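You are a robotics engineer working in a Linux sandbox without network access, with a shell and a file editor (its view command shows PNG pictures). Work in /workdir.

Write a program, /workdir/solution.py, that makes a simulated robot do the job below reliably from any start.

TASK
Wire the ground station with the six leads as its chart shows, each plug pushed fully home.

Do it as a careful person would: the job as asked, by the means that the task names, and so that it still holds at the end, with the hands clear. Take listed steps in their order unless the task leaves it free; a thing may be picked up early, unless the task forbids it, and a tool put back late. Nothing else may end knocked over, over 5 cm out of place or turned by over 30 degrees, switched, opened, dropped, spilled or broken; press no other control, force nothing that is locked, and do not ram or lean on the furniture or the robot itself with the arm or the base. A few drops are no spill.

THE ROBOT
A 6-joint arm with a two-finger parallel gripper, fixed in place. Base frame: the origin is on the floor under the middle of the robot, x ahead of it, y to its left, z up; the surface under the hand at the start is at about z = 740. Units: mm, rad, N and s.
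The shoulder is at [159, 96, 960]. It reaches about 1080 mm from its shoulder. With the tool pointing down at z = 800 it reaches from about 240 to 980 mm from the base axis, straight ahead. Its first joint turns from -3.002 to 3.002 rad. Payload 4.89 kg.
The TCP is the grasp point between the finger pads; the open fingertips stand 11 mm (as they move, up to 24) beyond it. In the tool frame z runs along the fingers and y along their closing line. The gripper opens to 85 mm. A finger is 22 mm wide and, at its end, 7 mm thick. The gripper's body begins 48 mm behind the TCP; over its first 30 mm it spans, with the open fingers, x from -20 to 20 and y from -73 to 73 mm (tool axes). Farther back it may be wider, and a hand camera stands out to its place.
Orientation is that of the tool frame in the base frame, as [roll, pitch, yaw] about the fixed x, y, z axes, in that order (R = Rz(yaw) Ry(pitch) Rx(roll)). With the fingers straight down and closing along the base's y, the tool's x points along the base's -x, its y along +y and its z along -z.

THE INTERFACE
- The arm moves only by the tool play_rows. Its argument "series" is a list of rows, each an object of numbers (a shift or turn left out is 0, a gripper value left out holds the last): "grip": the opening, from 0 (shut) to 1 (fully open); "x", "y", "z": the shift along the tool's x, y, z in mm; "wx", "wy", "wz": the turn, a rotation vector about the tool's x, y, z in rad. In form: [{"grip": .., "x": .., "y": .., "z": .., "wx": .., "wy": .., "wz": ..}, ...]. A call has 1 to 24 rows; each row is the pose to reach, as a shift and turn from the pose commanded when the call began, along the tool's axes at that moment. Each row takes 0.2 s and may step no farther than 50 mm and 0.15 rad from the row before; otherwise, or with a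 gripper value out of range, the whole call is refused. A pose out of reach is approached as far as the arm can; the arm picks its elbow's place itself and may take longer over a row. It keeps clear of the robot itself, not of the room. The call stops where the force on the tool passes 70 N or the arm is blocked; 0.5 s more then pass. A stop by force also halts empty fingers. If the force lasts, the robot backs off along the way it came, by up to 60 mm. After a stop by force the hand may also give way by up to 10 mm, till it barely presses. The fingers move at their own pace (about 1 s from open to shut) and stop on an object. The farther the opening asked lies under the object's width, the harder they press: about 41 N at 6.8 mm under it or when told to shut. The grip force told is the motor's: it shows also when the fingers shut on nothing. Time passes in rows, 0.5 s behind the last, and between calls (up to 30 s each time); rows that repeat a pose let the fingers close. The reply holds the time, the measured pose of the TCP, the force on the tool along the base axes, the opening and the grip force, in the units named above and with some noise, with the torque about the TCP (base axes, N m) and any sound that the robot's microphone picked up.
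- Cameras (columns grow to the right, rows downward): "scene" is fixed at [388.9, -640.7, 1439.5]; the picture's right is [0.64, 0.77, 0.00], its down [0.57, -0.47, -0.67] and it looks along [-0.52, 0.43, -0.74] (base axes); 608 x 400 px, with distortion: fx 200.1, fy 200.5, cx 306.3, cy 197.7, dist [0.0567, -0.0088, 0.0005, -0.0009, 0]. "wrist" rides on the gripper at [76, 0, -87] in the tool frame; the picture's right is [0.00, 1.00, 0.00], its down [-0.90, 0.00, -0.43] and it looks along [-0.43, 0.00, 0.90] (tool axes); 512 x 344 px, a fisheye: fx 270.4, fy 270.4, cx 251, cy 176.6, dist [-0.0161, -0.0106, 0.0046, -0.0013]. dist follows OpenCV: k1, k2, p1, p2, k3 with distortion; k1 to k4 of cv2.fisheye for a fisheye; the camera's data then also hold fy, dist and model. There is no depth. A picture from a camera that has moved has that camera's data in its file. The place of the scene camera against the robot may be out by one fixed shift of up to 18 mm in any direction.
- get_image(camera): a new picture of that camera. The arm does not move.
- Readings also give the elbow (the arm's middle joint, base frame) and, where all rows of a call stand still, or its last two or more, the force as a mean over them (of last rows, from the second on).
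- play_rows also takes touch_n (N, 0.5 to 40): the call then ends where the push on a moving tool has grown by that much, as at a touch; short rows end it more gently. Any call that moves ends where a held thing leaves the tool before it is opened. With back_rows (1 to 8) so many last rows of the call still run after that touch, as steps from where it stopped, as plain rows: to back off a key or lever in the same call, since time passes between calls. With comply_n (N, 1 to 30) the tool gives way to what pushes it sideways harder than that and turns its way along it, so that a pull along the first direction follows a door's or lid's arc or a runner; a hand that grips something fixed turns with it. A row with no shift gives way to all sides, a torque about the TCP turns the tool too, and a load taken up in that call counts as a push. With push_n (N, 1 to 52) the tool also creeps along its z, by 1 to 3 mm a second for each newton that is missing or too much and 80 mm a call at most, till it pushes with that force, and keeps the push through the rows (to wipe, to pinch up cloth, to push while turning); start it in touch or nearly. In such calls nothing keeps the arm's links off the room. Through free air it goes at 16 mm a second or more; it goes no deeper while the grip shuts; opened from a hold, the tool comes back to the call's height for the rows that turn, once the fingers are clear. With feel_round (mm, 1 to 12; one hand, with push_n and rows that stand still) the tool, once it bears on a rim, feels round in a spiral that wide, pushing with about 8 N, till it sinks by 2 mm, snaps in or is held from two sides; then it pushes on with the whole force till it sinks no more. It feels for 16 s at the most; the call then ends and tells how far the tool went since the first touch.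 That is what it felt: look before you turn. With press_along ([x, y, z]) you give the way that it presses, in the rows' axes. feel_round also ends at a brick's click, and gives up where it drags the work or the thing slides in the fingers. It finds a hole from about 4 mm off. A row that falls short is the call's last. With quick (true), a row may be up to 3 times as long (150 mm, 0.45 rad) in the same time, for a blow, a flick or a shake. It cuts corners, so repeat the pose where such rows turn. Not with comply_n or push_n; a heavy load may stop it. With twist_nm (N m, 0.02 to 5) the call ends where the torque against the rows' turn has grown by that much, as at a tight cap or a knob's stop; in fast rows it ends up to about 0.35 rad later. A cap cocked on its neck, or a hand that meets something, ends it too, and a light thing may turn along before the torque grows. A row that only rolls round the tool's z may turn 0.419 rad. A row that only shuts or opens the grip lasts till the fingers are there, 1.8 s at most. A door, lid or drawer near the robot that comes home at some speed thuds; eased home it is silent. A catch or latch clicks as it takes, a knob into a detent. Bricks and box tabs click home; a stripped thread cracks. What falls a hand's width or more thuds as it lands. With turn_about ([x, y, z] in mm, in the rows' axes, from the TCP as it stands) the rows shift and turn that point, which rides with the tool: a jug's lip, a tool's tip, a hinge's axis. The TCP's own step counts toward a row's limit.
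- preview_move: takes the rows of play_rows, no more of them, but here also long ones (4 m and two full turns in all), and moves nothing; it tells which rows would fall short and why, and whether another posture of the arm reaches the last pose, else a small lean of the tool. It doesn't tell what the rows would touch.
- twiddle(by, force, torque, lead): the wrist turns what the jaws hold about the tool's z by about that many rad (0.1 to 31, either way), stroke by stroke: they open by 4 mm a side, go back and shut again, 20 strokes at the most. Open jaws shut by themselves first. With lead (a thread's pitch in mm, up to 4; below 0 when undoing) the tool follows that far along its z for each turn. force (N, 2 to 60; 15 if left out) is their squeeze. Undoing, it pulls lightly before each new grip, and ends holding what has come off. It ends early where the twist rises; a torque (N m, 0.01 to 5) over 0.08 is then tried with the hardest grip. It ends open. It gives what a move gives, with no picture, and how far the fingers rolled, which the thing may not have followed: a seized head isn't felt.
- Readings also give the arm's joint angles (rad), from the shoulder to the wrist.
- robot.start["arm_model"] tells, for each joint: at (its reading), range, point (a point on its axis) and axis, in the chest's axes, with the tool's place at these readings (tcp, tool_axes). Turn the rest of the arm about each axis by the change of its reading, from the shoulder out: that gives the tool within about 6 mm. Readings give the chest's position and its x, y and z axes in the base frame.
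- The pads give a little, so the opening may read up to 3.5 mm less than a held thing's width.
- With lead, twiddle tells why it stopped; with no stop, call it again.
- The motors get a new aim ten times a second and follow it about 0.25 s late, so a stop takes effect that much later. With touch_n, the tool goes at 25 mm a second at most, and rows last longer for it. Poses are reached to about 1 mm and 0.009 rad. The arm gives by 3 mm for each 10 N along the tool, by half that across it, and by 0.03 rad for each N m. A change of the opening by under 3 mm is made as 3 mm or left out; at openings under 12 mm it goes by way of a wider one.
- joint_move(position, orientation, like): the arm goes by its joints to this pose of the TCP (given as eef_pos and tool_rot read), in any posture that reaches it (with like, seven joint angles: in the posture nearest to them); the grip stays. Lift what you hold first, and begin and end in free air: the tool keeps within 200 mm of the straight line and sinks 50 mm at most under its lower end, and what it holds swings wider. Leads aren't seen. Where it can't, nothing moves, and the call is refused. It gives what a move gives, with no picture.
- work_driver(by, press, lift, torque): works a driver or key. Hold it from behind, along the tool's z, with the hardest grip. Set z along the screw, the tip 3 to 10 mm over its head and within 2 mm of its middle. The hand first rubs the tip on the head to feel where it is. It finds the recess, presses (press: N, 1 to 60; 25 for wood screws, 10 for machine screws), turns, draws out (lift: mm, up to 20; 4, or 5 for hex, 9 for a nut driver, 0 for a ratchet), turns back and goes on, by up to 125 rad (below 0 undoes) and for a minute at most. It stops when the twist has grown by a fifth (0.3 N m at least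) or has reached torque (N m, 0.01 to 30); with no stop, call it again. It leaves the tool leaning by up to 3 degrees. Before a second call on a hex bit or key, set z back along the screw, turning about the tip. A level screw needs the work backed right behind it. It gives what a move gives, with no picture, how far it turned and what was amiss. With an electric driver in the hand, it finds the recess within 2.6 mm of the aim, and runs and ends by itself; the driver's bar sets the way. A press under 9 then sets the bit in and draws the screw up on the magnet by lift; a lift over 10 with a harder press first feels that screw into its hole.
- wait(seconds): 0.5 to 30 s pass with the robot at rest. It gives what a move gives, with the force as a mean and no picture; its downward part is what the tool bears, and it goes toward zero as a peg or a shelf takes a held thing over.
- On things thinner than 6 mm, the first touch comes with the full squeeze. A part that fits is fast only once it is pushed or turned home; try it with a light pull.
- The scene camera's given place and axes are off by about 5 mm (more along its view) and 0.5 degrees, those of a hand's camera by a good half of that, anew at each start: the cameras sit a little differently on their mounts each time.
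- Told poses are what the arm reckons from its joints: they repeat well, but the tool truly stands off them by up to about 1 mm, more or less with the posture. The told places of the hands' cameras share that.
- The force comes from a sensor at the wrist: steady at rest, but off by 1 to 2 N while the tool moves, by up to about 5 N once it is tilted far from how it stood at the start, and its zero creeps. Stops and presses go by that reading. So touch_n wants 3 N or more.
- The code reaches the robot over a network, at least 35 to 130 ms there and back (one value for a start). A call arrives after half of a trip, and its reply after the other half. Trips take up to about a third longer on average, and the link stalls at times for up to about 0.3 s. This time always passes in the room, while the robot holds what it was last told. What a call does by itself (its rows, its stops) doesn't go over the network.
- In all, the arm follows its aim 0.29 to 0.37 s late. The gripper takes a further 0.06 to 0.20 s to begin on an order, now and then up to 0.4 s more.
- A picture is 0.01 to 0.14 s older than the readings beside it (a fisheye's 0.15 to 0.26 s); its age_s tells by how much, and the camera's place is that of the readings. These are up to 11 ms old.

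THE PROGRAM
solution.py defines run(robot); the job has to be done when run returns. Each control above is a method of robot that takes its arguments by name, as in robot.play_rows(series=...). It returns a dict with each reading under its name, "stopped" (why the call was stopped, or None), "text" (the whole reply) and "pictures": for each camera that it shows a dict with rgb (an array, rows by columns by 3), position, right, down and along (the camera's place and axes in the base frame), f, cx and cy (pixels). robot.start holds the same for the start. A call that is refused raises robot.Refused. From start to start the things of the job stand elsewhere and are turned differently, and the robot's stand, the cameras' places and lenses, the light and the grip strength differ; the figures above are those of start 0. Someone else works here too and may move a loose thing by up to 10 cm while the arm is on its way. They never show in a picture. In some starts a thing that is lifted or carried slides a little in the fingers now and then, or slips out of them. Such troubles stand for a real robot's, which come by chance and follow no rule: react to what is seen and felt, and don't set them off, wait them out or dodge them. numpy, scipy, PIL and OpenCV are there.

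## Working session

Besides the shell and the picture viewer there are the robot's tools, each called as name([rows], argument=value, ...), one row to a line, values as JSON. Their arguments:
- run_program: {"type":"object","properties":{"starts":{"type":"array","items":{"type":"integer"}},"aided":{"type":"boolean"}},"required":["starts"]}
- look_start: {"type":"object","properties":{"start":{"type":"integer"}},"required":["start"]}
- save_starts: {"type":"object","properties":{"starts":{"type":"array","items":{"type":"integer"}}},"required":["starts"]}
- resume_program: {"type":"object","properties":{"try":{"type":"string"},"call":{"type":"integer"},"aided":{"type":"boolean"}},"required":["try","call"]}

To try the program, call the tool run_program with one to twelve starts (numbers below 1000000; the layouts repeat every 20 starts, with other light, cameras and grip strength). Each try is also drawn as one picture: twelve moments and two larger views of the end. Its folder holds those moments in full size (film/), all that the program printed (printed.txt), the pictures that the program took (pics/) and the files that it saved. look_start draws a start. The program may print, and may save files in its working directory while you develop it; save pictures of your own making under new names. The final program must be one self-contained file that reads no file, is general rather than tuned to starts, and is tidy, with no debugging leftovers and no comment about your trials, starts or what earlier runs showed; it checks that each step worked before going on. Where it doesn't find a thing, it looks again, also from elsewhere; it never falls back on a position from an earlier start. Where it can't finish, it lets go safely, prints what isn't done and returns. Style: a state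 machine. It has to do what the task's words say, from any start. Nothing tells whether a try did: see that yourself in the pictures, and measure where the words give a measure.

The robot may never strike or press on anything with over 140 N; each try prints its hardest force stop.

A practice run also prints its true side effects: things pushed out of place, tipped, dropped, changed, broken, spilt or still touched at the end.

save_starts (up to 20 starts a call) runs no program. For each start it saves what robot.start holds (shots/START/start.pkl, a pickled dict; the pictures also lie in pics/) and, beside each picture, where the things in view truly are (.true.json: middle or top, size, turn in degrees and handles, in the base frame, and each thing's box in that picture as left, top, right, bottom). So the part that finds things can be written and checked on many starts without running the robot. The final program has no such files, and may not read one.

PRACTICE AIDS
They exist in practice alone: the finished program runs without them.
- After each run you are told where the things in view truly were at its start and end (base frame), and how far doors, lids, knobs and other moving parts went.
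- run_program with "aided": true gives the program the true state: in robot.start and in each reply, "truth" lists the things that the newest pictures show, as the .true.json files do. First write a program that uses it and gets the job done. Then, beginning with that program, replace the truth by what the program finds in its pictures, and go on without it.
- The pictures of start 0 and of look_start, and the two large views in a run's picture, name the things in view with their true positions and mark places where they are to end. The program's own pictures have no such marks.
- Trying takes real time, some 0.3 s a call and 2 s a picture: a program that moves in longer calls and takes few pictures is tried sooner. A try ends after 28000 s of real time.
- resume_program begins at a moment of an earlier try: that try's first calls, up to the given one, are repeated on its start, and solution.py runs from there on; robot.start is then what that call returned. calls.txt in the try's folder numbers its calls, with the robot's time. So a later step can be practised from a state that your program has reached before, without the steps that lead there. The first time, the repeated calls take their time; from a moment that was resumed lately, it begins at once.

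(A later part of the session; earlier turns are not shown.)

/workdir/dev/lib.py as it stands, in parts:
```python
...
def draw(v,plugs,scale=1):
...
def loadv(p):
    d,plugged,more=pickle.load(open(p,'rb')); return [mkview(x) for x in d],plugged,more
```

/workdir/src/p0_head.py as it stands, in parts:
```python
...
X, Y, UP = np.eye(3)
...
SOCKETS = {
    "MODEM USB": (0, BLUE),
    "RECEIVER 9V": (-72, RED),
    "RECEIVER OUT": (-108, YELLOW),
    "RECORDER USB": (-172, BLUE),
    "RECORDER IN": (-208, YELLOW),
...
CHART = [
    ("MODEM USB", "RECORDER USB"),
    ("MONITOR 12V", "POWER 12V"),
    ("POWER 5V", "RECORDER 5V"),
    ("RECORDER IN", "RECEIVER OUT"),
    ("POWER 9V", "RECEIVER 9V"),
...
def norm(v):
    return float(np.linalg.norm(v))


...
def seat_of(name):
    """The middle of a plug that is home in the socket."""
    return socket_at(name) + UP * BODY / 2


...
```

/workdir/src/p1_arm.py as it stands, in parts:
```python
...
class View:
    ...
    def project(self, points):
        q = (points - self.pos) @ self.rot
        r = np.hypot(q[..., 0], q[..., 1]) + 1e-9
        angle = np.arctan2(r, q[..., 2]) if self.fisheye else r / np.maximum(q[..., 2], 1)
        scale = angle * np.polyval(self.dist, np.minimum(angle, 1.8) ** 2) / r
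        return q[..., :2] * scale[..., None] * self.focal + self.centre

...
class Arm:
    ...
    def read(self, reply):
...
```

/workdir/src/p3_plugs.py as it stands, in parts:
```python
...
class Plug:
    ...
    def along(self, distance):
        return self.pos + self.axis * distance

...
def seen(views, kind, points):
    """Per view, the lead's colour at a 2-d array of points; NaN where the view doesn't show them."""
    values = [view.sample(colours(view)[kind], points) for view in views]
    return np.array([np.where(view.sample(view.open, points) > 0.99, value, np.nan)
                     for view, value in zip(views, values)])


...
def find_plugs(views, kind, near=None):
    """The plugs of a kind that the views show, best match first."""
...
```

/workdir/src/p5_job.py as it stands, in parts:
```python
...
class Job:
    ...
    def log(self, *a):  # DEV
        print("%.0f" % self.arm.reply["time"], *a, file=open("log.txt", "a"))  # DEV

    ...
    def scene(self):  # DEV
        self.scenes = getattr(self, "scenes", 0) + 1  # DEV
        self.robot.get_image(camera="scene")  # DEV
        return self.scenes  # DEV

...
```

run_program(starts=[45,46,50,51], aided=true)

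```text
start 45: the program ran to its end; ended at 221 s after 169 calls; force stops 0; side effects: none; picture: runs/026_start45/film.png
truly, at the start (base frame, mm): power lead middle [692.0, -103.0, 738.0]; power plug middle [733.0, -211.0, 746.0], turned 10.0 degrees; power plug middle [689.0, -219.0, 746.0], turned 10.0 degrees; power lead middle [461.0, -381.0, 743.0]; power plug middle [554.0, -451.0, 746.0], turned 42.0 degrees; power plug middle [521.0, -480.0, 746.0], turned 42.0 degrees; power lead middle [383.0, -395.0, 743.0]; power plug middle [459.0, -483.0, 746.0], turned 30.0 degrees; power plug middle [420.0, -504.0, 746.0], turned 30.0 degrees; video lead middle [517.0, -260.0, 744.0]; video plug middle [598.0, -350.0, 746.0], turned 33.0 degrees; video plug middle [557.0, -369.0, 746.0], turned 31.0 degrees; video lead middle [227.0, -514.0, 743.0]; video plug middle [329.0, -574.0, 746.0], turned 49.0 degrees; video plug middle [300.0, -607.0, 746.0], turned 49.0 degrees; data lead middle [558.0, -265.0, 744.0]
truly, at the end (base frame, mm): power lead middle [692.0, -103.0, 738.0]; power plug middle [733.0, -211.0, 746.0], turned 10.0 degrees; power plug middle [690.0, -219.0, 746.0], turned 10.0 degrees; power lead middle [461.0, -381.0, 743.0]; power plug middle [554.0, -451.0, 746.0], turned 42.0 degrees; power plug middle [521.0, -480.0, 746.0], turned 42.0 degrees; power lead middle [383.0, -395.0, 743.0]; power plug middle [459.0, -483.0, 746.0], turned 30.0 degrees; power plug middle [420.0, -504.0, 746.0], turned 30.0 degrees; video lead middle [660.0, -251.0, 744.0]; video plug middle [602.0, -353.0, 746.0], turned -42.0 degrees; video plug middle [588.0, -339.0, 746.0], turned -27.0 degrees; video lead middle [227.0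, -514.0, 743.0]; video plug middle [329.0, -574.0, 746.0], turned 49.0 degrees; video plug middle [300.0, -607.0, 746.0], turned 49.0 degrees; data lead middle [751.0, -368.0, 809.0]

start 46: the program ran to its end; ended at 161 s after 129 calls; force stops 0; side effects: none; picture: runs/026_start46/film.png
truly, at the start (base frame, mm): power lead middle [630.0, -160.0, 743.0]; power plug middle [730.0, -218.0, 746.0], turned 49.0 degrees; power plug middle [702.0, -251.0, 746.0], turned 49.0 degrees; power lead middle [412.0, -429.0, 743.0]; power plug middle [527.0, -446.0, 746.0], turned 71.0 degrees; power plug middle [513.0, -488.0, 746.0], turned 70.0 degrees; power lead middle [388.0, -448.0, 745.0]; power plug middle [474.0, -525.0, 746.0], turned 40.0 degrees; power plug middle [439.0, -552.0, 746.0], turned 38.0 degrees; video lead middle [505.0, -278.0, 744.0]; video plug middle [597.0, -353.0, 746.0], turned 41.0 degrees; video plug middle [562.0, -380.0, 746.0], turned 39.0 degrees; video lead middle [274.0, -476.0, 743.0]; video plug middle [364.0, -553.0, 746.0], turned 39.0 degrees; video plug middle [330.0, -580.0, 746.0], turned 39.0 degrees; data lead middle [519.0, -216.0, 743.0]
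truly, at the end (base frame, mm): power lead middle [630.0, -160.0, 743.0]; power plug middle [730.0, -218.0, 746.0], turned 49.0 degrees; power plug middle [702.0, -251.0, 746.0], turned 49.0 degrees; power lead middle [370.0, -469.0, 745.0]; power plug middle [479.0, -469.0, 746.0], turned -80.0 degrees; power plug middle [483.0, -491.0, 747.0], turned -106.0 degrees; power lead middle [477.0, -631.0, 804.0]; power plug middle [391.0, -512.0, 749.0], turned -63.0 degrees; power plug middle [433.0, -675.0, 797.0], turned -135.0 degrees; video lead middle [505.0, -278.0, 744.0]; video plug middle [597.0, -353.0, 746.0], turned 41.0 degrees; video plug middle [562.0, -380.0, 746.0], turned 39.0 degrees; video lead middle [274.0, -476.0, 743.0]; video plug middle [364.0, -553.0, 746.0], turned 39.0 degrees; video plug middle [330.0, -580.0, 746.0], turned 39.0 degrees; data lead middle [519.0, -216.0, 743.0]

start 50: the program ran to its end; ended at 168 s after 134 calls; force stops 0; side effects: none; picture: runs/026_start50/film.png
truly, at the start (base frame, mm): power lead middle [641.0, -134.0, 743.0]; power plug middle [719.0, -220.0, 746.0], turned 31.0 degrees; power plug middle [682.0, -243.0, 746.0], turned 31.0 degrees; power lead middle [350.0, -352.0, 744.0]; power plug middle [457.0, -398.0, 746.0], turned 57.0 degrees; power plug middle [432.0, -434.0, 746.0], turned 53.0 degrees; power lead middle [319.0, -359.0, 743.0]; power plug middle [387.0, -452.0, 746.0], turned 25.0 degrees; power plug middle [346.0, -473.0, 746.0], turned 24.0 degrees; video lead middle [471.0, -267.0, 743.0]; video plug middle [552.0, -353.0, 746.0], turned 32.0 degrees; video plug middle [515.0, -377.0, 746.0], turned 32.0 degrees; video lead middle [239.0, -536.0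, 743.0]; video plug middle [330.0, -611.0, 746.0], turned 40.0 degrees; video plug middle [297.0, -639.0, 746.0], turned 40.0 degrees; data lead middle [525.0, -150.0, 742.0]
truly, at the end (base frame, mm): power lead middle [641.0, -134.0, 743.0]; power plug middle [719.0, -220.0, 746.0], turned 31.0 degrees; power plug middle [682.0, -243.0, 746.0], turned 31.0 degrees; power lead middle [331.0, -386.0, 743.0]; power plug middle [452.0, -404.0, 746.0], turned 78.0 degrees; power plug middle [426.0, -439.0, 746.0], turned 81.0 degrees; power lead middle [440.0, -601.0, 806.0]; power plug middle [346.0, -495.0, 749.0], turned -60.0 degrees; power plug middle [397.0, -639.0, 797.0], turned -136.0 degrees; video lead middle [471.0, -267.0, 743.0]; video plug middle [552.0, -353.0, 746.0], turned 32.0 degrees; video plug middle [515.0, -377.0, 746.0], turned 32.0 degrees; video lead middle [239.0, -536.0, 743.0]; video plug middle [330.0, -611.0, 746.0], turned 40.0 degrees; video plug middle [297.0, -639.0, 746.0], turned 40.0 degrees; data lead middle [525.0, -150.0, 742.0]

start 51: the program ran to its end; ended at 155 s after 130 calls; force stops 0; side effects: none; picture: runs/026_start51/film.png
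truly, at the start (base frame, mm): power lead middle [623.0, -151.0, 743.0]; power plug middle [730.0, -197.0, 746.0], turned 59.0 degrees; power plug middle [704.0, -232.0, 746.0], turned 54.0 degrees; power lead middle [362.0, -367.0, 743.0]; power plug middle [471.0, -405.0, 746.0], turned 63.0 degrees; power plug middle [454.0, -434.0, 746.0], turned 62.0 degrees; power lead middle [349.0, -341.0, 745.0]; power plug middle [391.0, -448.0, 746.0], turned 6.0 degrees; power plug middle [349.0, -458.0, 746.0], turned 13.0 degrees; video lead middle [445.0, -336.0, 744.0]; video plug middle [565.0, -348.0, 746.0], turned 76.0 degrees; video plug middle [549.0, -386.0, 746.0], turned 73.0 degrees; video lead middle [184.0, -489.0, 743.0]; video plug middle [301.0, -499.0, 746.0], turned 74.0 degrees; video plug middle [289.0, -542.0, 746.0], turned 74.0 degrees; data lead middle [550.0, -192.0, 742.0]
truly, at the end (base frame, mm): power lead middle [623.0, -151.0, 743.0]; power plug middle [730.0, -197.0, 746.0], turned 59.0 degrees; power plug middle [704.0, -232.0, 746.0], turned 54.0 degrees; power lead middle [362.0, -367.0, 743.0]; power plug middle [471.0, -405.0, 746.0], turned 63.0 degrees; power plug middle [454.0, -433.0, 746.0], turned 61.0 degrees; power lead middle [452.0, -598.0, 784.0]; power plug middle [353.0, -499.0, 746.0], turned -67.0 degrees; power plug middle [397.0, -639.0, 797.0], turned -135.0 degrees; video lead middle [432.0, -405.0, 757.0]; video plug middle [544.0, -369.0, 746.0], turned 53.0 degrees; video plug middle [545.0, -398.0, 747.0], turned 12.0 degrees; video lead middle [184.0, -489.0, 743.0]; video plug middle [301.0, -499.0, 746.0], turned 74.0 degrees; video plug middle [289.0, -542.0, 746.0], turned 74.0 degrees; data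 lead middle [550.0, -192.0, 742.0]
```

```bash
cd /workdir && for s in 45 46 50 51; do grep -E ' (up|shake|over) ' runs/026_start$s/log.txt | cut -c1-120; echo; done; ls runs/026_start46/pics | grep scene | head -20 | tr '\n' ' '; python3 - <<'EOF'
import cv2,glob,numpy as np
rows=[]
for s in (45,46,51):
    F=sorted(glob.glob(f'runs/026_start{s}/pics/*scene.png'))
    F=F[-10:-2] if 0 else F
    print(len(F))
    rows.append(np.hstack([cv2.resize(cv2.imread(f)[130:400,230:500],None,fx=1.3,fy=1.3,interpolation=cv2.INTER_CUBIC) for f in (F[2],F[3],F[4],F[5])]))
cv2.imwrite('view/b.png',np.vstack(rows))
EOF
CELL=1.6 C=2 python3 dev/top.py $(for s in 45 46 50 51; do echo runs/026_start$s $(ls runs/026_start$s/v*survey* | tail -1 | sed -E 's/.*v0*([0-9]+)_.*/\1/'); done)
```

```text
90 up [-131.  -77.  291.]
95 up [-130.  -78.  389.] v(-109 -172 15) v(-125 -175 16)
100 up [-130.  -78.  470.]
104 up [-130.  -78.  550.]
108 shake [-130.  -77.  550.]
112 shake [-130.  -78.  550.]
117 over [-180.  -30.  629.]

85 up [-131. -425.  290.] p(-134 -426 266)
90 up [-130. -425.  390.] p(-101 -318 16) p(-128 -366 24) p(-133 -426 367)
94 up [-130. -425.  469.] p(-104 -324 18) p(-76 -340 15) p(-125 -378 97) p(-133 -426 446)
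98 up [-130. -425.  551.] p(-198 -422 176) p(-133 -425 527)
102 shake [-130. -424.  550.] p(-182 -409 175) p(-133 -425 527)
105 shake [-130. -425.  550.] p(-183 -409 175) p(-133 -425 527)
116 over [-179. -488.  630.] p(-131 -457 256) p(-166 -490 611)

88 up [-164. -432.  290.] p(-165 -431 265)
92 up [-166. -432.  389.] p(-192 -406 23) p(-167 -431 364)
97 up [-167. -432.  470.] p(-247 -424 93) p(-168 -431 445)
101 up [-166. -432.  550.] p(-234 -420 175) p(-167 -432 525)
105 up [-166. -432.  630.] p(-217 -407 254) p(-167 -432 604)
109 shake [-166. -432.  630.] p(-217 -411 255) p(-167 -431 605)
112 shake [-165. -432.  630.] p(-215 -411 255) p(-167 -431 605)
123 over [-180. -508.  630.] p(-134 -474 255) p(-166 -511 609)

82 up [-170. -417.  290.] p(-173 -416 266)
86 up [-170. -416.  390.] p(-183 -367 23) p(-171 -414 366)
91 up [-170. -416.  470.] p(-216 -368 99) p(-171 -414 446)
95 up [-170. -416.  550.] p(-207 -371 177) p(-172 -415 526)
99 up [-170. -416.  630.] p(-207 -372 257) p(-172 -415 606)
103 shake [-170. -417.  630.] p(-205 -372 257) p(-172 -415 606)
106 shake [-170. -417.  630.] p(-206 -373 257) p(-172 -415 606)
110 over [-180. -488.  630.] p(-165 -412 257) p(-166 -490 610)

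000_scene.json 000_scene.png 052_scene.json 052_scene.png 074_scene.json 074_scene.png 079_scene.json 079_scene.png 084_scene.json 084_scene.png 089_scene.json 089_scene.png 092_scene.json 092_scene.png 095_scene.json 095_scene.png 102_scene.json 102_scene.png 148_scene.json 148_scene.png 10
10
11
```

View /workdir/view/a.png

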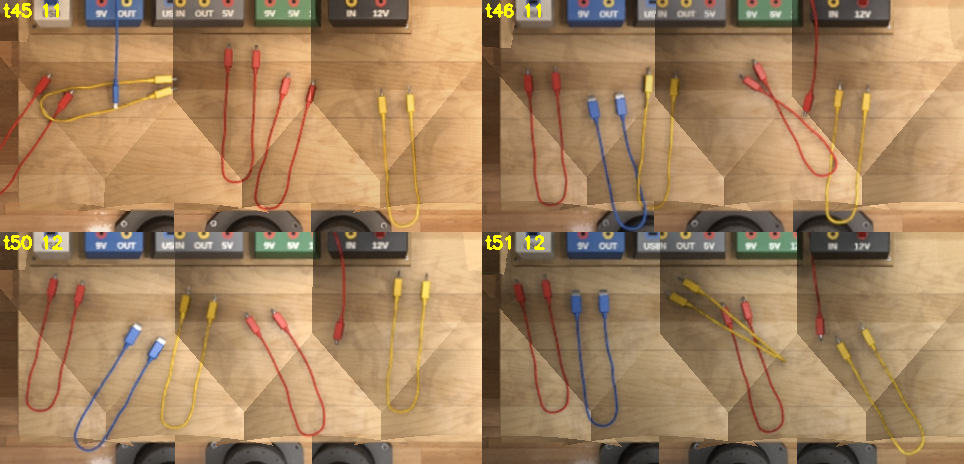

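```bash
cd /workdir && cat > dev/tracer.py <<'EOF'
STEP = 6.0
BENDS = np.array([(0, 0)] + [(bend * math.cos(a), bend * math.sin(a)) for bend, n in ((0.13, 6), (0.33, 8))
                             for a in np.arange(n) * math.tau / n])

def trace(views, kind, start, direction, length, beam=400):
    """Follow a cord from a point. Yields, step by step, the likeliest courses so far and their costs."""
    paths, headings, costs = start[None, None], direction[None], np.zeros(1)
    for _ in range(round(length / STEP)):
        side = np.cross(headings, (0.13, 0.21, 1))
        side /= np.linalg.norm(side, axis=1, keepdims=True)
        ways = headings[:, None] + BENDS @ np.stack([side, np.cross(headings, side)], 1)
        ways /= np.linalg.norm(ways, axis=2, keepdims=True)
        points = paths[:, None, -1] + ways * STEP
        shown = seen(views, kind, points)
        known = ~np.isnan(shown)
        support = (np.nansum(shown, 0) + 0.25) / (known.sum(0) + 0.5)
        cost = (costs[:, None] + (1 - support) ** 2 + 2.5 * (BENDS ** 2).sum(1) + 9 * (points[..., 2] < 0)).ravel()
        order = np.argsort(cost)
        cells = np.dstack([points / 2.5, ways / 0.3]).reshape(-1, 6)[order].round().astype(int)
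        keep = order[np.sort(np.unique(cells @ 211 ** np.arange(6), return_index=True)[1])[:beam]]
        paths = np.concatenate([paths[keep // len(BENDS)], points.reshape(-1, 1, 3)[keep]], 1)
        headings, costs = ways.reshape(-1, 3)[keep], cost[keep]
        yield paths, costs
EOF
cat > dev/t23.py <<'EOF'
exec(open('/workdir/dev/lib.py').read()); exec(open('/workdir/dev/tracer.py').read())
import re
def cases(runs):
    for run in runs:
        L=open(run+'/log.txt').read()
        for f in sorted(glob.glob(run+'/v*_survey.pkl')):
            V,pl,_=loadv(f)
            for link in CHART:
                if len(set(link)&set(pl))==1:
                    yield run,f,V,pl,link[0] if link[0] in pl else link[1]
if __name__=='__main__':
  for run,f,V,pl,name in cases(sys.argv[1:]):
    k=SOCKETS[name][1]; P=[p for p in find_plugs(V,k) if all(norm(p.pos-seat_of(n))>16 for n in pl)]
    t=time.time(); best={}
    for i,(paths,costs) in enumerate(trace(V,k,seat_of(name)+UP*24,UP,470)):
        for j,p in enumerate(P):
            d=np.linalg.norm(paths[:,-1]-p.along(-24),axis=1); a=(paths[:,-1]-paths[:,-2])@p.axis/STEP
            ok=(d<6)&(a>0.8)
            if ok.any():
                c=costs[ok].min()-costs[0]
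                if j not in best or c<best[j][1]: best[j]=((i+1)*STEP,c,costs[0]/(i+1))
    print(run[-2:],f[-14:-11],name[-9:],'%.1fs'%(time.time()-t),len(P),*['(%.0f %.0f %.0f) L%.0f +%.1f %.2f'%(*P[j].pos,*b) for j,b in best.items()])
EOF
python3 dev/t23.py runs/025_start4[0-2] runs/025_start46 runs/025_start50 runs/026*
```

```text
40 005 MODEM USB 0.4s 1
40 013 NITOR 12V 0.4s 5
40 021 POWER 5V 0.4s 4
40 029 CORDER IN 0.4s 3
40 037 POWER 9V 0.4s 2
40 045 ONITOR IN 0.4s 1
41 005 MODEM USB 0.4s 1
41 013 NITOR 12V 0.4s 5
41 016 NITOR 12V 0.4s 6 (-120 -456 11) L372 +0.0 0.21
41 019 NITOR 12V 0.4s 6 (-121 -457 11) L366 +0.0 0.18
41 022 NITOR 12V 0.4s 5
41 030 POWER 5V 0.4s 3
41 038 CORDER IN 0.4s 3
41 042 CORDER IN 0.4s 3
41 050 POWER 9V 0.4s 1 (-132 -360 6) L366 +0.0 0.15
41 058 ONITOR IN 0.4s 2
41 063 ONITOR IN 0.4s 2
42 005 MODEM USB 0.4s 1
42 013 NITOR 12V 0.4s 5
42 021 POWER 5V 0.4s 4
42 033 CORDER IN 0.4s 5
42 042 POWER 9V 0.4s 1
42 056 ONITOR IN 0.4s 1
46 005 MODEM USB 0.4s 1
46 013 NITOR 12V 0.4s 7
46 015 NITOR 12V 0.4s 6
46 018 NITOR 12V 0.4s 6
46 020 NITOR 12V 0.4s 5
46 022 NITOR 12V 0.4s 6
46 024 NITOR 12V 0.4s 4
50 005 MODEM USB 0.4s 1
50 013 NITOR 12V 0.4s 5
50 021 POWER 5V 0.4s 4
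50 029 CORDER IN 0.4s 3 (-157 -189 6) L372 +0.0 0.19
50 035 CORDER IN 0.4s 3
50 042 CORDER IN 0.4s 3
50 050 POWER 9V 0.4s 2
50 052 POWER 9V 0.4s 3
50 054 POWER 9V 0.4s 2
50 055 POWER 9V 0.4s 2
50 056 POWER 9V 0.4s 2
50 057 POWER 9V 0.4s 2
45 011 MODEM USB 0.4s 1
46 011 NITOR 12V 0.4s 5
50 012 NITOR 12V 0.4s 5
51 012 NITOR 12V 0.4s 4
```

```bash
cd /workdir && cat > dev/t24.py <<'EOF'
exec(open('/workdir/dev/lib.py').read()); exec(open('/workdir/dev/tracer.py').read())
ims=[]
for a in sys.argv[1:]:
    run,n,name=a.split(':'); V,pl,_=loadv(glob.glob(f'runs/{run}/v{int(n):03d}_*')[0]); k=SOCKETS[name][1]
    paths,costs=list(trace(V,k,seat_of(name)+UP*24,UP,370))[-1]; P=paths[0]
    print(P[::5].round().tolist())
    V.sort(key=lambda v:abs(v.pos[1]-SOCKETS[name][0]))
    for v in V[:3]:
        im=draw(v,[])
        for q in v.project(P[::2]): cv2.circle(im,q.round().astype(int).tolist(),1,(0,255,0),-1)
        ims.append(im[:,32:480])
cv2.imwrite('view/a.png',np.vstack([np.hstack(ims[i:i+3]) for i in range(0,len(ims),3)]))
EOF
python3 dev/t24.py "025_start40:21:POWER 5V" "026_start50:12:MONITOR 12V"
```

```text
[[0.0, -370.0, 80.0], [3.0, -371.0, 110.0], [-4.0, -366.0, 138.0], [-15.0, -359.0, 165.0], [-32.0, -352.0, 188.0], [-46.0, -345.0, 214.0], [-62.0, -338.0, 238.0], [-82.0, -330.0, 258.0], [-102.0, -321.0, 278.0], [-117.0, -314.0, 303.0], [-128.0, -308.0, 330.0], [-141.0, -302.0, 356.0], [-150.0, -298.0, 384.0]]
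[[0.0, -518.0, 80.0], [14.0, -513.0, 103.0], [38.0, -496.0, 105.0], [60.0, -479.0, 95.0], [81.0, -467.0, 77.0], [102.0, -455.0, 59.0], [124.0, -456.0, 39.0], [148.0, -461.0, 21.0], [169.0, -472.0, 4.0], [173.0, -500.0, 1.0], [164.0, -528.0, 5.0], [152.0, -553.0, 17.0], [139.0, -578.0, 27.0]]
```

View /workdir/view/a.png

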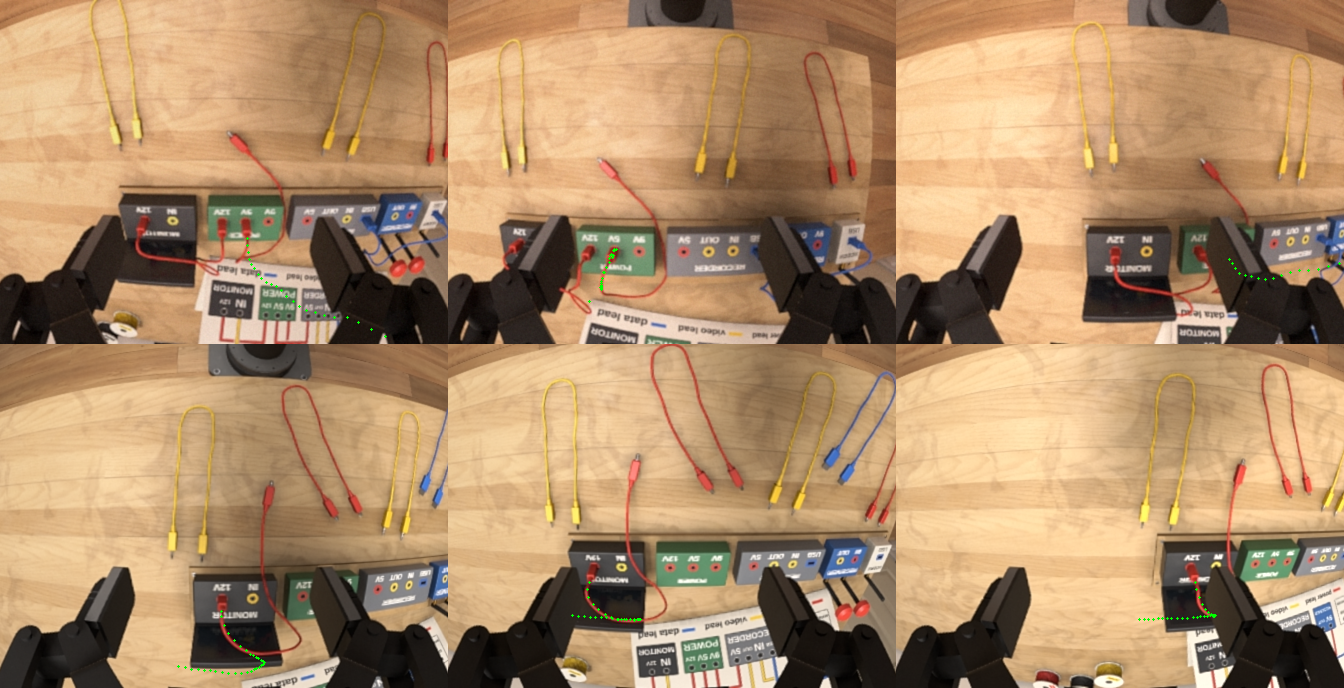

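```bash
cd /workdir && sed -i 's|support = (np.nansum(shown, 0) + 0.25) / (known.sum(0) + 0.5)|support = (np.nansum(shown, 0) + 0.1) / (known.sum(0) + 0.6)|' dev/tracer.py && cat > dev/t25.py <<'EOF'
__name__='x'; exec(open('/workdir/dev/t23.py').read())
for run,f,V,pl,name in cases(sys.argv[1:]):
    k=SOCKETS[name][1]; P=[p for p in find_plugs(V,k) if all(norm(p.pos-seat_of(n))>16 for n in pl)]; out=[]
    for p in P:
        best=None
        for i,(paths,costs) in enumerate(trace(V,k,p.along(-24),-p.axis,400)):
            if i==24: zmax=paths[0,:,2].max(); q=costs[0]/25; e=paths[0,-1]
            for j,o in enumerate(P):
                d=np.linalg.norm(paths[:,-1]-o.along(-24),axis=1); a=(paths[:,-1]-paths[:,-2])@o.axis/STEP
                ok=(d<7)&(a>0.8)
                if o is not p and ok.any() and i>50:
                    c=costs[ok].min()-costs[0]
                    if best is None or c<best[2]: best=(j,(i+1)*STEP,c)
        out.append('[%d %.0f,%.0f m%.2f z%.0f q%.2f%s]'%(len(out),*p.pos[:2],p.match,zmax,q,' >%d L%.0f+%.1f'%best if best else ''))
    if len(P)>1: print(run[-2:],f[-14:-11],*out)
EOF
python3 dev/t25.py runs/025_start4[0-2] runs/025_start46 runs/025_start50 runs/026* | cut -c1-260
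```

```text
40 013 [0 -114,8 m0.87 z6 q0.13 >1 L372+0.0] [1 -102,-34 m0.85 z6 q0.10 >0 L366+0.0] [2 -60,-352 m0.83 z6 q0.13 >3 L372+0.0] [3 -79,-312 m0.80 z6 q0.11 >2 L372+0.0] [4 -122,-492 m0.79 z13 q0.30]
40 021 [0 -114,8 m0.88 z6 q0.14 >1 L372+0.0] [1 -101,-34 m0.86 z6 q0.10 >0 L372+0.0] [2 -106,-381 m0.78 z18 q0.26] [3 20,-507 m0.62 z93 q0.17]
40 029 [0 -118,-192 m0.89 z51 q0.21] [1 -122,-556 m0.84 z6 q0.08 >2 L366+0.0] [2 -130,-522 m0.80 z6 q0.07 >1 L366+0.0]
40 037 [0 -110,-271 m0.79 z70 q0.10] [1 27,-496 m0.59 z90 q0.19]
41 013 [0 -66,-19 m0.88 z6 q0.11 >1 L366+0.0] [1 -71,25 m0.87 z6 q0.11 >0 L366+0.0] [2 -105,-340 m0.85 z6 q0.08 >3 L366+0.0] [3 -86,-300 m0.84 z6 q0.06 >2 L366+0.0] [4 -117,-454 m0.81 z68 q0.18]
41 016 [0 -71,25 m0.88 z6 q0.10 >1 L366+0.0] [1 -66,-19 m0.88 z6 q0.09 >0 L366+0.0] [2 -120,-456 m0.85 z55 q0.19] [3 -105,-339 m0.85 z6 q0.09 >4 L366+0.0] [4 -86,-300 m0.85 z6 q0.07 >3 L372+0.0] [5 25,-508 m0.64 z91 q0.17 >2 L312+1.0]
41 019 [0 -66,-19 m0.88 z6 q0.12 >1 L372+0.0] [1 -71,25 m0.88 z6 q0.09 >0 L372+0.0] [2 -121,-457 m0.86 z55 q0.16 >5 L312+0.3] [3 -105,-339 m0.85 z6 q0.08 >4 L366+0.0] [4 -86,-300 m0.84 z6 q0.06 >3 L366+0.0] [5 23,-509 m0.59 z87 q0.14 >2 L312+0.9]
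41 022 [0 -66,-19 m0.87 z6 q0.13 >1 L366+0.0] [1 -71,25 m0.86 z6 q0.14 >0 L366+0.0] [2 -106,-339 m0.84 z6 q0.10 >3 L366+0.0] [3 -86,-300 m0.84 z6 q0.07 >2 L366+0.0] [4 -121,-458 m0.84 z48 q0.19]
41 030 [0 -70,25 m0.88 z6 q0.13 >1 L366+0.0] [1 -66,-19 m0.88 z6 q0.10 >0 L366+0.0] [2 -120,-383 m0.79 z47 q0.07]
41 038 [0 -101,-484 m0.86 z6 q0.06 >1 L366+0.0] [1 -113,-518 m0.85 z6 q0.05 >0 L366+0.0] [2 -116,-210 m0.80 z52 q0.14]
41 042 [0 -113,-519 m0.85 z6 q0.06 >1 L372+0.0] [1 -101,-484 m0.84 z6 q0.05 >0 L372+0.0] [2 -138,-95 m0.82 z55 q0.18]
41 058 [0 -97,-475 m0.86 z104 q0.28] [1 -41,-418 m0.56 z31 q0.48]
41 063 [0 -153,-341 m0.89 z50 q0.13] [1 -41,-385 m0.58 z33 q0.27]
42 013 [0 -125,27 m0.90 z6 q0.07 >1 L366+0.0] [1 -133,-16 m0.89 z6 q0.07 >0 L366+0.0] [2 -125,-405 m0.81 z11 q0.32] [3 -179,-393 m0.79 z6 q0.07 >4 L366+0.0] [4 -162,-424 m0.78 z6 q0.14 >3 L366+0.0]
42 021 [0 -125,27 m0.90 z6 q0.09 >1 L366+0.0] [1 -133,-16 m0.89 z6 q0.08 >0 L366+0.0] [2 -127,-422 m0.81 z9 q0.18] [3 25,-501 m0.60 z140 q0.23]
42 033 [0 -122,-132 m0.89 z21 q0.33] [1 -72,-430 m0.82 z46 q0.25] [2 -92,-414 m0.76 z67 q0.12] [3 -37,-342 m0.57 z27 q0.34] [4 -39,-376 m0.56 z27 q0.58]
46 013 [0 -113,15 m0.89 z6 q0.10 >1 L366+0.0] [1 -110,-29 m0.89 z6 q0.10 >0 L372+0.0] [2 -118,-367 m0.78 z15 q0.08] [3 -92,-374 m0.76 z8 q0.08 >4 L318+0.0] [4 -120,-419 m0.71 z33 q0.12 >3 L318+0.0] [5 12,-513 m0.57 z63 q0.65 >6 L348+0.0] [6 -151,-466 m0.55 z63
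46 015 [0 -113,15 m0.88 z6 q0.10 >1 L366+0.0] [1 -110,-29 m0.86 z6 q0.09 >0 L366+0.0] [2 -117,-367 m0.77 z12 q0.07] [3 -92,-374 m0.74 z7 q0.07 >2 L366+0.2] [4 -120,-419 m0.73 z34 q0.12] [5 -156,-480 m0.56 z49 q0.21]
46 018 [0 -113,15 m0.89 z6 q0.10 >1 L372+0.0] [1 -110,-29 m0.87 z6 q0.11 >0 L366+0.0] [2 -90,-436 m0.80 z7 q0.26 >4 L324+0.0] [3 -169,-488 m0.62 z40 q0.21] [4 -99,-374 m0.61 z6 q0.08 >5 L372+0.0] [5 -85,-385 m0.61 z6 q0.08 >4 L366+0.0]
46 020 [0 -113,15 m0.88 z6 q0.14 >1 L366+0.0] [1 -110,-29 m0.87 z6 q0.13 >0 L366+0.0] [2 -91,-436 m0.79 z31 q0.27 >3 L312+0.0] [3 -102,-387 m0.58 z6 q0.09 >2 L312+1.2] [4 -41,-510 m0.57 z56 q0.21]
46 022 [0 -113,15 m0.88 z6 q0.09 >1 L366+0.0] [1 -110,-29 m0.86 z6 q0.10 >0 L366+0.0] [2 -91,-435 m0.81 z8 q0.27 >3 L324+0.0] [3 -100,-375 m0.64 z6 q0.11 >4 L366+0.0] [4 -85,-384 m0.59 z7 q0.11 >3 L366+0.0] [5 -37,-508 m0.56 z153 q0.27]
46 024 [0 -113,15 m0.88 z6 q0.10 >1 L372+0.0] [1 -110,-29 m0.88 z6 q0.10 >0 L372+0.0] [2 -91,-435 m0.82 z8 q0.27 >3 L330+0.0] [3 -100,-374 m0.61 z7 q0.11]
50 013 [0 -79,-48 m0.87 z6 q0.09 >1 L366+0.0] [1 -70,6 m0.87 z6 q0.10 >0 L366+0.0] [2 -113,-361 m0.83 z6 q0.08] [3 -134,-338 m0.83 z6 q0.07] [4 -127,-447 m0.74 z42 q0.11]
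50 021 [0 -105,-342 m0.83 z6 q0.07 >2 L366+0.0] [1 -166,-261 m0.83 z15 q0.05] [2 -134,-347 m0.76 z6 q0.08 >0 L366+0.0] [3 12,-512 m0.58 z64 q0.49]
50 029 [0 -73,-590 m0.90 z6 q0.08 >1 L372+0.0] [1 -69,-545 m0.89 z6 q0.10 >0 L366+0.0] [2 -157,-189 m0.84 z44 q0.07]
50 035 [0 -172,-261 m0.91 z32 q0.05] [1 -74,-590 m0.89 z6 q0.08 >2 L372+0.0] [2 -69,-545 m0.87 z6 q0.10 >1 L372+0.0]
50 042 [0 -73,-590 m0.91 z6 q0.06 >1 L366+0.0] [1 -69,-545 m0.88 z6 q0.07 >0 L372+0.0] [2 -145,-95 m0.80 z49 q0.15]
50 050 [0 -39,-476 m0.70 z43 q0.10] [1 -0,-497 m0.61 z47 q0.10]
50 052 [0 -41,-476 m0.71 z42 q0.14] [1 5,-499 m0.62 z45 q0.14] [2 9,-507 m0.58 z134 q0.31]
50 054 [0 -38,-476 m0.69 z44 q0.11] [1 -20,-438 m0.56 z58 q0.19]
50 055 [0 1,-498 m0.66 z49 q0.09] [1 -37,-477 m0.65 z44 q0.11]
50 056 [0 2,-498 m0.71 z49 q0.08] [1 -38,-477 m0.68 z44 q0.12]
50 057 [0 -39,-476 m0.66 z43 q0.11] [1 2,-498 m0.66 z47 q0.08]
46 011 [0 -113,16 m0.89 z6 q0.13 >1 L366+0.0] [1 -110,-28 m0.88 z6 q0.09 >0 L372+0.0] [2 -145,-432 m0.84 z46 q0.10] [3 -96,-353 m0.72 z9 q0.08 >4 L366+0.0] [4 -114,-341 m0.69 z7 q0.09 >3 L366+0.0]
50 012 [0 -80,-37 m0.88 z6 q0.09 >1 L372+0.0] [1 -70,6 m0.86 z6 q0.10 >0 L372+0.0] [2 -138,-452 m0.85 z46 q0.09] [3 -122,-356 m0.83 z6 q0.09 >4 L366+0.0] [4 -128,-313 m0.82 z6 q0.07 >3 L366+0.0]
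51 012 [0 -72,-13 m0.89 z6 q0.10 >1 L366+0.0] [1 -78,30 m0.87 z6 q0.11 >0 L372+0.0] [2 -130,-451 m0.86 z14 q0.31] [3 -106,-332 m0.85 z6 q0.21]
```

```bash
cd /workdir && ls runs/025_start51/v*near* | sed -n '11,13p' | tr '\n' ' '; grep -h -E 'MOVED|MISS|SHORT|RETAKE|pop|BLOCK|SLID|NO (PLAN|WAY|CARRY)' runs/025_start4[0-478]/log.txt | cut -c1-100 | tr '\n' ';'; S=2.5 W=70 C=4 python3 dev/hv.py runs/025_start50 51:01 runs/025_start49 74:0 41:0 runs/025_start41 14:0 17:0 runs/025_start51 $(ls runs/025_start51/v*near* | sed -n '11p;13p' | sed -E 's/.*v0*([0-9]+)_.*/\1/')
```

```text
runs/025_start51/v042_near.pkl runs/025_start51/v044_near.pkl runs/025_start51/v048_near.pkl 52   seats pops 0;140   seats 1.4 pops 0;253   seats 1.0 0.2 pops 0;335   seats 1.3 0.4 -0.7 pops 0;404   seats 0.8 0.8 1.5 -0.5 pops 0;488   seats 0.6 0.5 0.1 0.9 -0.7 pops 0;553   seats 0.8 0.5 -0.2 0.6 1.1 -0.4 pops 0;644   seats 0.8 0.3 -0.5 -0.1 0.8 1.6 -0.6 pops 0;711   seats 0.3 0.5 0.7 -1.0 -0.2 0.1 1.4 -0.5 pops 0;798   seats 0.8 0.5 2.3 0.1 -0.2 0.6 0.5 1.2 -0.5 pops 0;864   seats 0.7 -0.3 0.8 0.7 -0.3 -0.3 1.1 0.4 1.5 -0.6 pops 0;948   seats 1.5 -0.2 1.0 1.0 0.1 0.0 1.2 0.5 1.6 0.1 -0.6 pops 0;1032   seats 1.0 -0.7 0.7 0.7 -0.5 -0.1 -0.1 -0.4 -0.9 1.5 0.7 -0.1 pops 0;49   seats pops 0;136   seats -0.6 pops 0;202   seats -0.6 -0.9 pops 0;287   seats -0.2 -0.5 -2.1 pops 0;316 MISS 15;337   seats -0.4 -1.4 -1.1 pops 0;365 MISS 18;385   seats 0.3 0.1 -1.7 pops 0;416 MISS 21;436   seats 2.1 -1.2 -2.4 pops 0;508   seats -0.6 -1.1 0.8 -2.5 pops 0;591   seats -0.1 -1.2 -1.0 0.7 -2.5 pops 0;657   seats -0.9 -1.2 -1.8 -1.0 0.8 -2.4 pops 0;752   seats -0.9 -1.1 -1.9 -1.9 -1.0 0.6 -2.3 pops 0;892   seats -0.6 -1.3 -1.7 -1.5 -0.9 0.4 -1.1 pops 0;969   seats -1.0 -0.7 -1.2 -1.9 -1.9 -0.9 0.9 -2.2 pops 0;1048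   seats -0.5 -1.1 -1.0 -1.7 -1.7 -1.0 -1.4 0.3 -2.5 pops 0;1119   seats -0.8 -1.1 -0.4 -1.3 -1.7 -1.6 -0.9 -1.0 0.7 -2.2 pops 0;1227   seats -0.6 -1.5 -0.4 -0.7 -1.8 -1.6 -0.8 -1.0 1.7 -0.4 -1.9 pops 0;1361   seats -0.2 -1.3 -1.0 -0.3 -1.4 -1.7 -0.4 -1.3 0.4 -0.8 -1.4 pops 0;1429   seats -0.6 -1.1 0.2 -0.6 -1.7 -1.9 -1.6 -1.9 -2.4 0.8 -1.3 -2.5 pops 0;52   seats pops 0;134   seats -0.4 pops 0;207   seats -0.5 -1.3 pops 0;295   seats -0.3 -1.1 -1.4 pops 0;364   seats -0.3 -0.7 0.1 -1.4 pops 0;453   seats -0.0 -0.9 -0.9 0.1 -1.6 pops 0;528   seats -0.1 -1.0 -1.1 -0.5 0.9 -1.5 pops 0;670 BLOCKED in put_down the arm fell short [ -95. -172.   38.] [-1.  1. 21.] 11.9 scene 15;697   seats 0.5 -1.0 -1.2 -0.1 0.4 -1.6 pops 0;780   seats 0.2 -0.4 -1.6 -1.0 -0.2 0.5 -1.3 pops 0;855   seats 0.4 -0.8 -0.7 -1.4 -0.8 -0.2 1.1 -1.2 pops 0;971   seats 0.5 -0.5 -0.3 -1.0 -0.1 0.1 0.0 0.8 -1.2 pops 0;1050   seats 0.2 -0.7 -0.3 -2.5 -0.8 -1.2 -0.1 -0.2 0.2 -1.2 pops 0;1214   seats -0.2 -0.3 -0.8 -1.6 -1.1 -1.2 0.5 1.9 0.1 -1.2 pops 0;1297   seats 0.3 -0.2 -0.0 -1.5 -0.8 -1.0 0.3 -0.2 1.4 -0.4 -0.6 pops 0;1371   seats -0.6 -1.6 -1.3 5.2 -1.4 -1.2 -2.5 0.1 -1.6 -0.5 -0.8 -0.8 pops 0;50   seats pops 0;186   seats 1.7 pops 0;257   seats 2.4 1.4 pops 0;344   seats 2.6 1.3 0.2 pops 0;414   seats 2.2 1.4 2.6 0.3 pops 0;508   seats 2.4 1.3 1.1 2.1 0.3 pops 0;577   seats 2.7 1.1 0.5 1.0 2.4 0.8 pops 0;663   seats 2.2 1.5 0.4 0.1 1.5 2.3 0.3 pops 0;736   seats 1.9 1.2 1.6 0.7 0.5 0.9 2.2 0.6 pops 0;819   seats 1.8 0.8 0.9 0.7 0.2 1.5 0.9 2.2 0.2 pops 0;888   seats 2.1 0.8 1.2 0.7 0.6 0.6 1.6 1.3 2.1 0.5 pops 0;976   seats 2.1 1.0 1.7 1.7 0.5 0.5 1.8 1.3 3.0 0.7 0.3 pops 0;1123   seats 2.0 0.8 1.4 0.8 0.2 0.9 1.5 1.1 2.6 0.4 0.7 pops 0;1192   seats 2.0 0.8 1.2 1.0 0.8 0.9 0.5 -0.1 0.0 2.5 0.9 0.4 pops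 0;56   seats pops 0;144   seats 2.0 pops 0;217   seats 1.8 1.0 pops 0;312   seats 1.9 0.7 -0.2 pops 0;387   seats 1.7 0.8 2.5 -0.2 pops 0;484   seats 2.0 0.7 0.7 2.6 -0.1 pops 0;556   seats 1.9 0.8 0.5 0.5 2.6 0.2 pops 0;651   seats 2.3 0.8 0.1 0.5 0.6 3.0 0.3 pops 0;727   seats 2.4 2.3 0.9 0.4 1.0 0.6 2.8 -0.1 pops 0;820   seats 1.6 1.4 1.6 0.9 0.4 1.1 0.7 2.5 -0.0 pops 0;909   seats 2.2 0.0 1.9 1.4 0.2 0.8 1.0 0.7 2.5 0.3 pops 0;1000   seats 2.2 -0.0 1.6 1.2 0.2 0.6 1.2 0.3 2.7 0.5 -0.0 pops 0;1109   seats 2.0 0.3 2.0 1.5 0.5 0.8 1.0 1.5 0.7 2.4 0.1 0.0 pops 0;49   seats pops 0;137   seats -0.8 pops 0;218   seats -1.1 -1.1 pops 0;302   seats -0.6 -1.3 -2.0 pops 0;370   seats -0.5 -1.4 0.2 -1.9 pops 0;457   seats -0.9 -1.2 -0.9 0.1 -2.3 pops 0;522   seats -0.5 -1.5 -1.4 -1.0 0.2 -1.6 pops 0;611   seats -1.2 -1.0 -1.5 -1.3 -0.9 0.5 -1.6 pops 0;657      heard pop [ -20. -108.   88.];706   seats -0.2 -1.1 -0.6 -1.6 -1.6 -0.9 0.7 -2.0 pops 0;791   seats -0.2 -1.4 -0.2 -0.9 -1.6 -0.9 -1.4 0.1 -1.8 pops 0;856   seats -0.5 -1.9 -1.5 -0.7 -1.7 -1.6 -1.2 -1.3 0.4 -2.4 pops 0;941   seats -0.9 -2.1 -1.3 -1.4 -1.6 -1.7 -0.6 -1.4 0.5 -1.3 -2.4 pops 0;1086   seats -1.1 -1.9 -1.1 -1.1 -1.6 -1.1 -0.8 -1.3 -0.3 -2.0 -1.8 pops 0;1153   seats -0.7 -2.0 -1.3 -1.3 -1.8 -1.5 -1.6 -2.6 -2.5 0.7 -1.5 -2.3 pops 0;52   seats pops 0;134   seats 0.1 pops 0;206   seats 0.9 -0.4 pops 0;292   seats 1.1 -0.1 -0.5 pops 0;364   seats 0.0 -0.2 0.1 -1.0 pops 0;452   seats 0.2 -0.6 -0.6 0.3 -0.8 pops 0;524   seats 0.5 0.3 -0.8 -0.4 0.5 -0.6 pops 0;630   seats 0.1 0.3 -0.7 -0.8 -0.4 0.5 -0.6 pops 0;716   seats 0.2 -0.3 0.3 -0.5 -0.9 -0.5 0.3 -1.5 pops 0;800   seats 0.6 -0.4 0.1 -0.3 -0.5 -0.3 -0.9 1.0 -1.0 pops 0;869   seats 0.8 -0.6 -0.3 0.1 -0.6 -0.6 -0.2 -0.6 0.3 -0.8 pops 0;958   seats 0.7 -0.4 -0.1 0.9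 -0.9 -0.7 0.3 -0.4 0.3 -0.9 -1.0 pops 0;1106   seats 0.7 -1.3 -1.0 -0.2 -0.9 -0.3 0.2 -0.2 0.5 -1.4 -0.5 pops 0;1176   seats 0.2 -0.9 -0.5 0.3 -0.7 -0.6 -0.8 -1.2 -1.6 0.7 -0.9 -0.7 pops 0;
```

View /workdir/view/a.png

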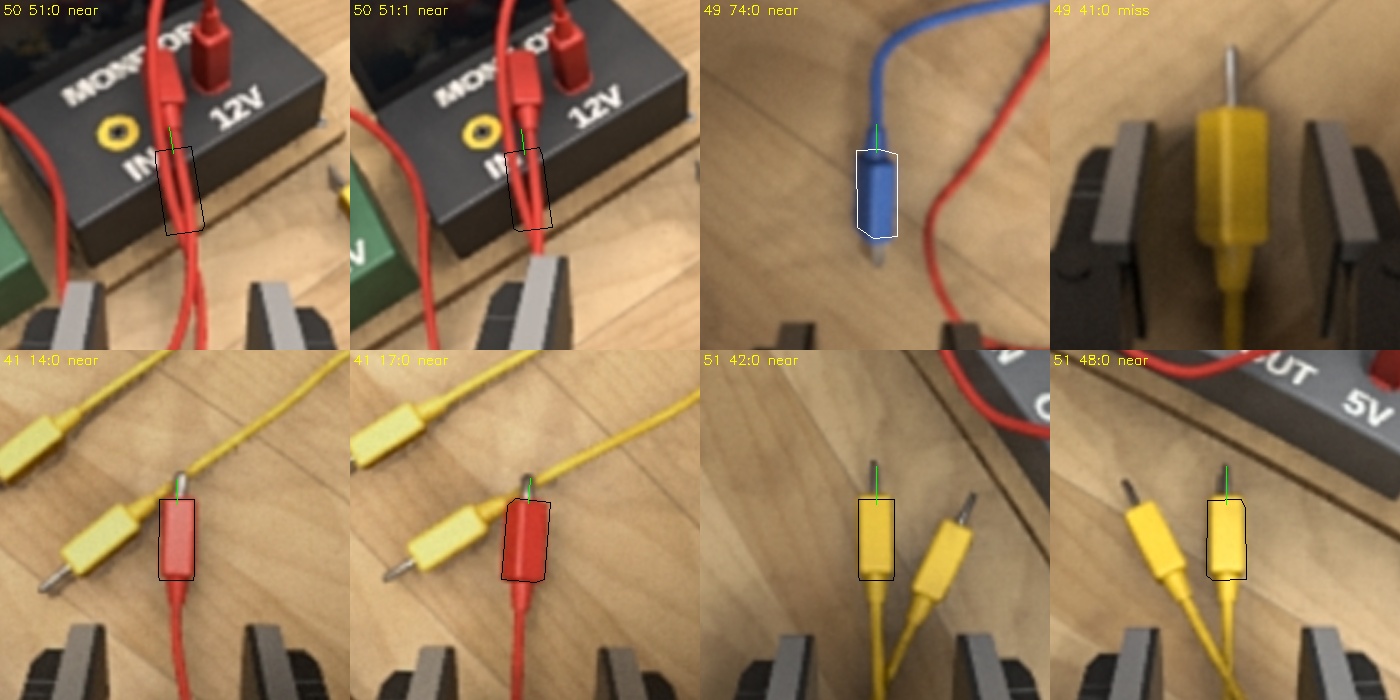

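```bash
cd /workdir && grep -B5 -h MISS runs/025_start41/log.txt runs/025_start49/log.txt | grep -E 'near|shut|down' | cut -c1-100; sed -n '/^528/,/^697/p' runs/025_start42/log.txt | grep -E -- '->|held [0-9]|shut|SLID|NO|BLO|near' | cut -c1-130; sed -n '/^971/,/^1214/p' runs/025_start42/log.txt | grep -E -- '->|held [0-9]|shut|SLID|NO|BLO|near' | cut -c1-130
```

```text
304   near 14 7 p(-117.8 -454.1 7.9 h-145 t-7 r4 m0.82) [-0.6  0.1  1.9]
308   down True [-1.7  1.4  6.9] [1.3 0.6 2.5] [-0.004 -0.001  0.003]
310   shut 17.1 [-2.4 -0.3  1.6] [1.3 0.6 2.6]
314   shut 16.8 [-2.4 -0.3  0.8] [1.2 0.6 5.5]
352   near 17 7 p(-119.4 -456.7 11.5 h-138 t9 r39 m0.89) [ 0.1 -0.2  0.1]
357   down False [-1.4  0.3  4. ] [-0.4 -0.   1.6] [-0.004 -0.003  0.005]
359   shut 16.5 [-0.7 -0.1  4. ] [ 0.1 -0.1  0.8]
363   shut 15.9 [-1.4  0.   0.7] [-0.6  0.8  2.3]
403   near 20 8 p(-120.6 -456.9 11.4 h-138 t7 r44 m0.88) [ 0.2 -0.1 -0.1]
408   down False [-2.4  1.1  5.7] [0.9 0.3 1.9] [-0.004  0.003  0.001]
410   shut 16.5 [-1.7  0.2  1.8] [ 0.6  0.4 -0.5]
413   shut 15.9 [-1.3 -0.3 -0.2] [0.9 0.3 2.1]
844   near 40 7 v(-156.0 -151.8 8.5 h136 t-3 r-48 m0.88) [-0.9  0.5  2.5]
849   down False [-0.4 -0.8  0.5] [ 0.  -0.2 -0.3] [-0.001  0.001  0.002]
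850   shut 16.3 [-0.2 -0.8  0.6] [ 0.  -0.4 -0.3]
854   shut 16.3 [-0.4 -1.   0.2] [ 0.  -0.1  1.5]
528 -> RECORDER IN v(-101.4 -225.7 6.0 h21 t-0 r0 m0.83) spot None held v(-2.2 -0.0 24.4 h-0 t-36 r0 m0.00) w 12.0 cost 0.0 q6 2.7
549   near 26 8 v(-100.4 -225.0 6.0 h22 t-0 r0 m0.89) [1.  0.7 0. ]
556   shut 11.9 [ 0.9 -0.1 -0.3] [-0.4 -0.5  0.1]
558    held 27 11.9 slide 2.0
578    held 28 11.9 slide -0.25
670 BLOCKED in put_down the arm fell short [ -95. -172.   38.] [-1.  1. 21.] 11.9 scene 15
971 -> RECEIVER 9V p(-182.8 -182.6 6.0 h148 t-0 r0 m0.84) spot None held p(-2.2 -0.0 24.4 h0 t-36 r-0 m0.00) w 12.0 cost 0.0 q6 0.
987   near 43 8 p(-183.2 -182.2 6.0 h148 t-0 r0 m0.87) [-0.4  0.4  0. ]
993   shut 11.9 [-1.5  0.6  1.8] [-0.1 -0.2  0.3]
995    held 44 11.9 slide 1.25
1002    held 45 11.9 slide -1.5
1050 -> MONITOR IN v(-92.5 -412.9 11.0 h-125 t10 r2 m0.76) spot None held v(-1.6 0.0 23.6 h0 t-36 r-0 m0.00) w 12.0 cost 1.6 q6 -1
1066   near 47 8 v(-92.3 -413.6 10.5 h-124 t10 r-5 m0.80) [ 0.2 -0.7 -0.6]
1073   shut 11.9 [0.9 1.2 1.3] [-0.5 -0.5 -0.2]
1075    held 48 11.9 slide 3.0
1087    held 49 11.9 slide 0.0
1117 NO SNAP 6.3
1119    held 50 11.9 slide 0.0
1140 NO SNAP 6.8
1142    held 51 11.9 slide 0.25
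```

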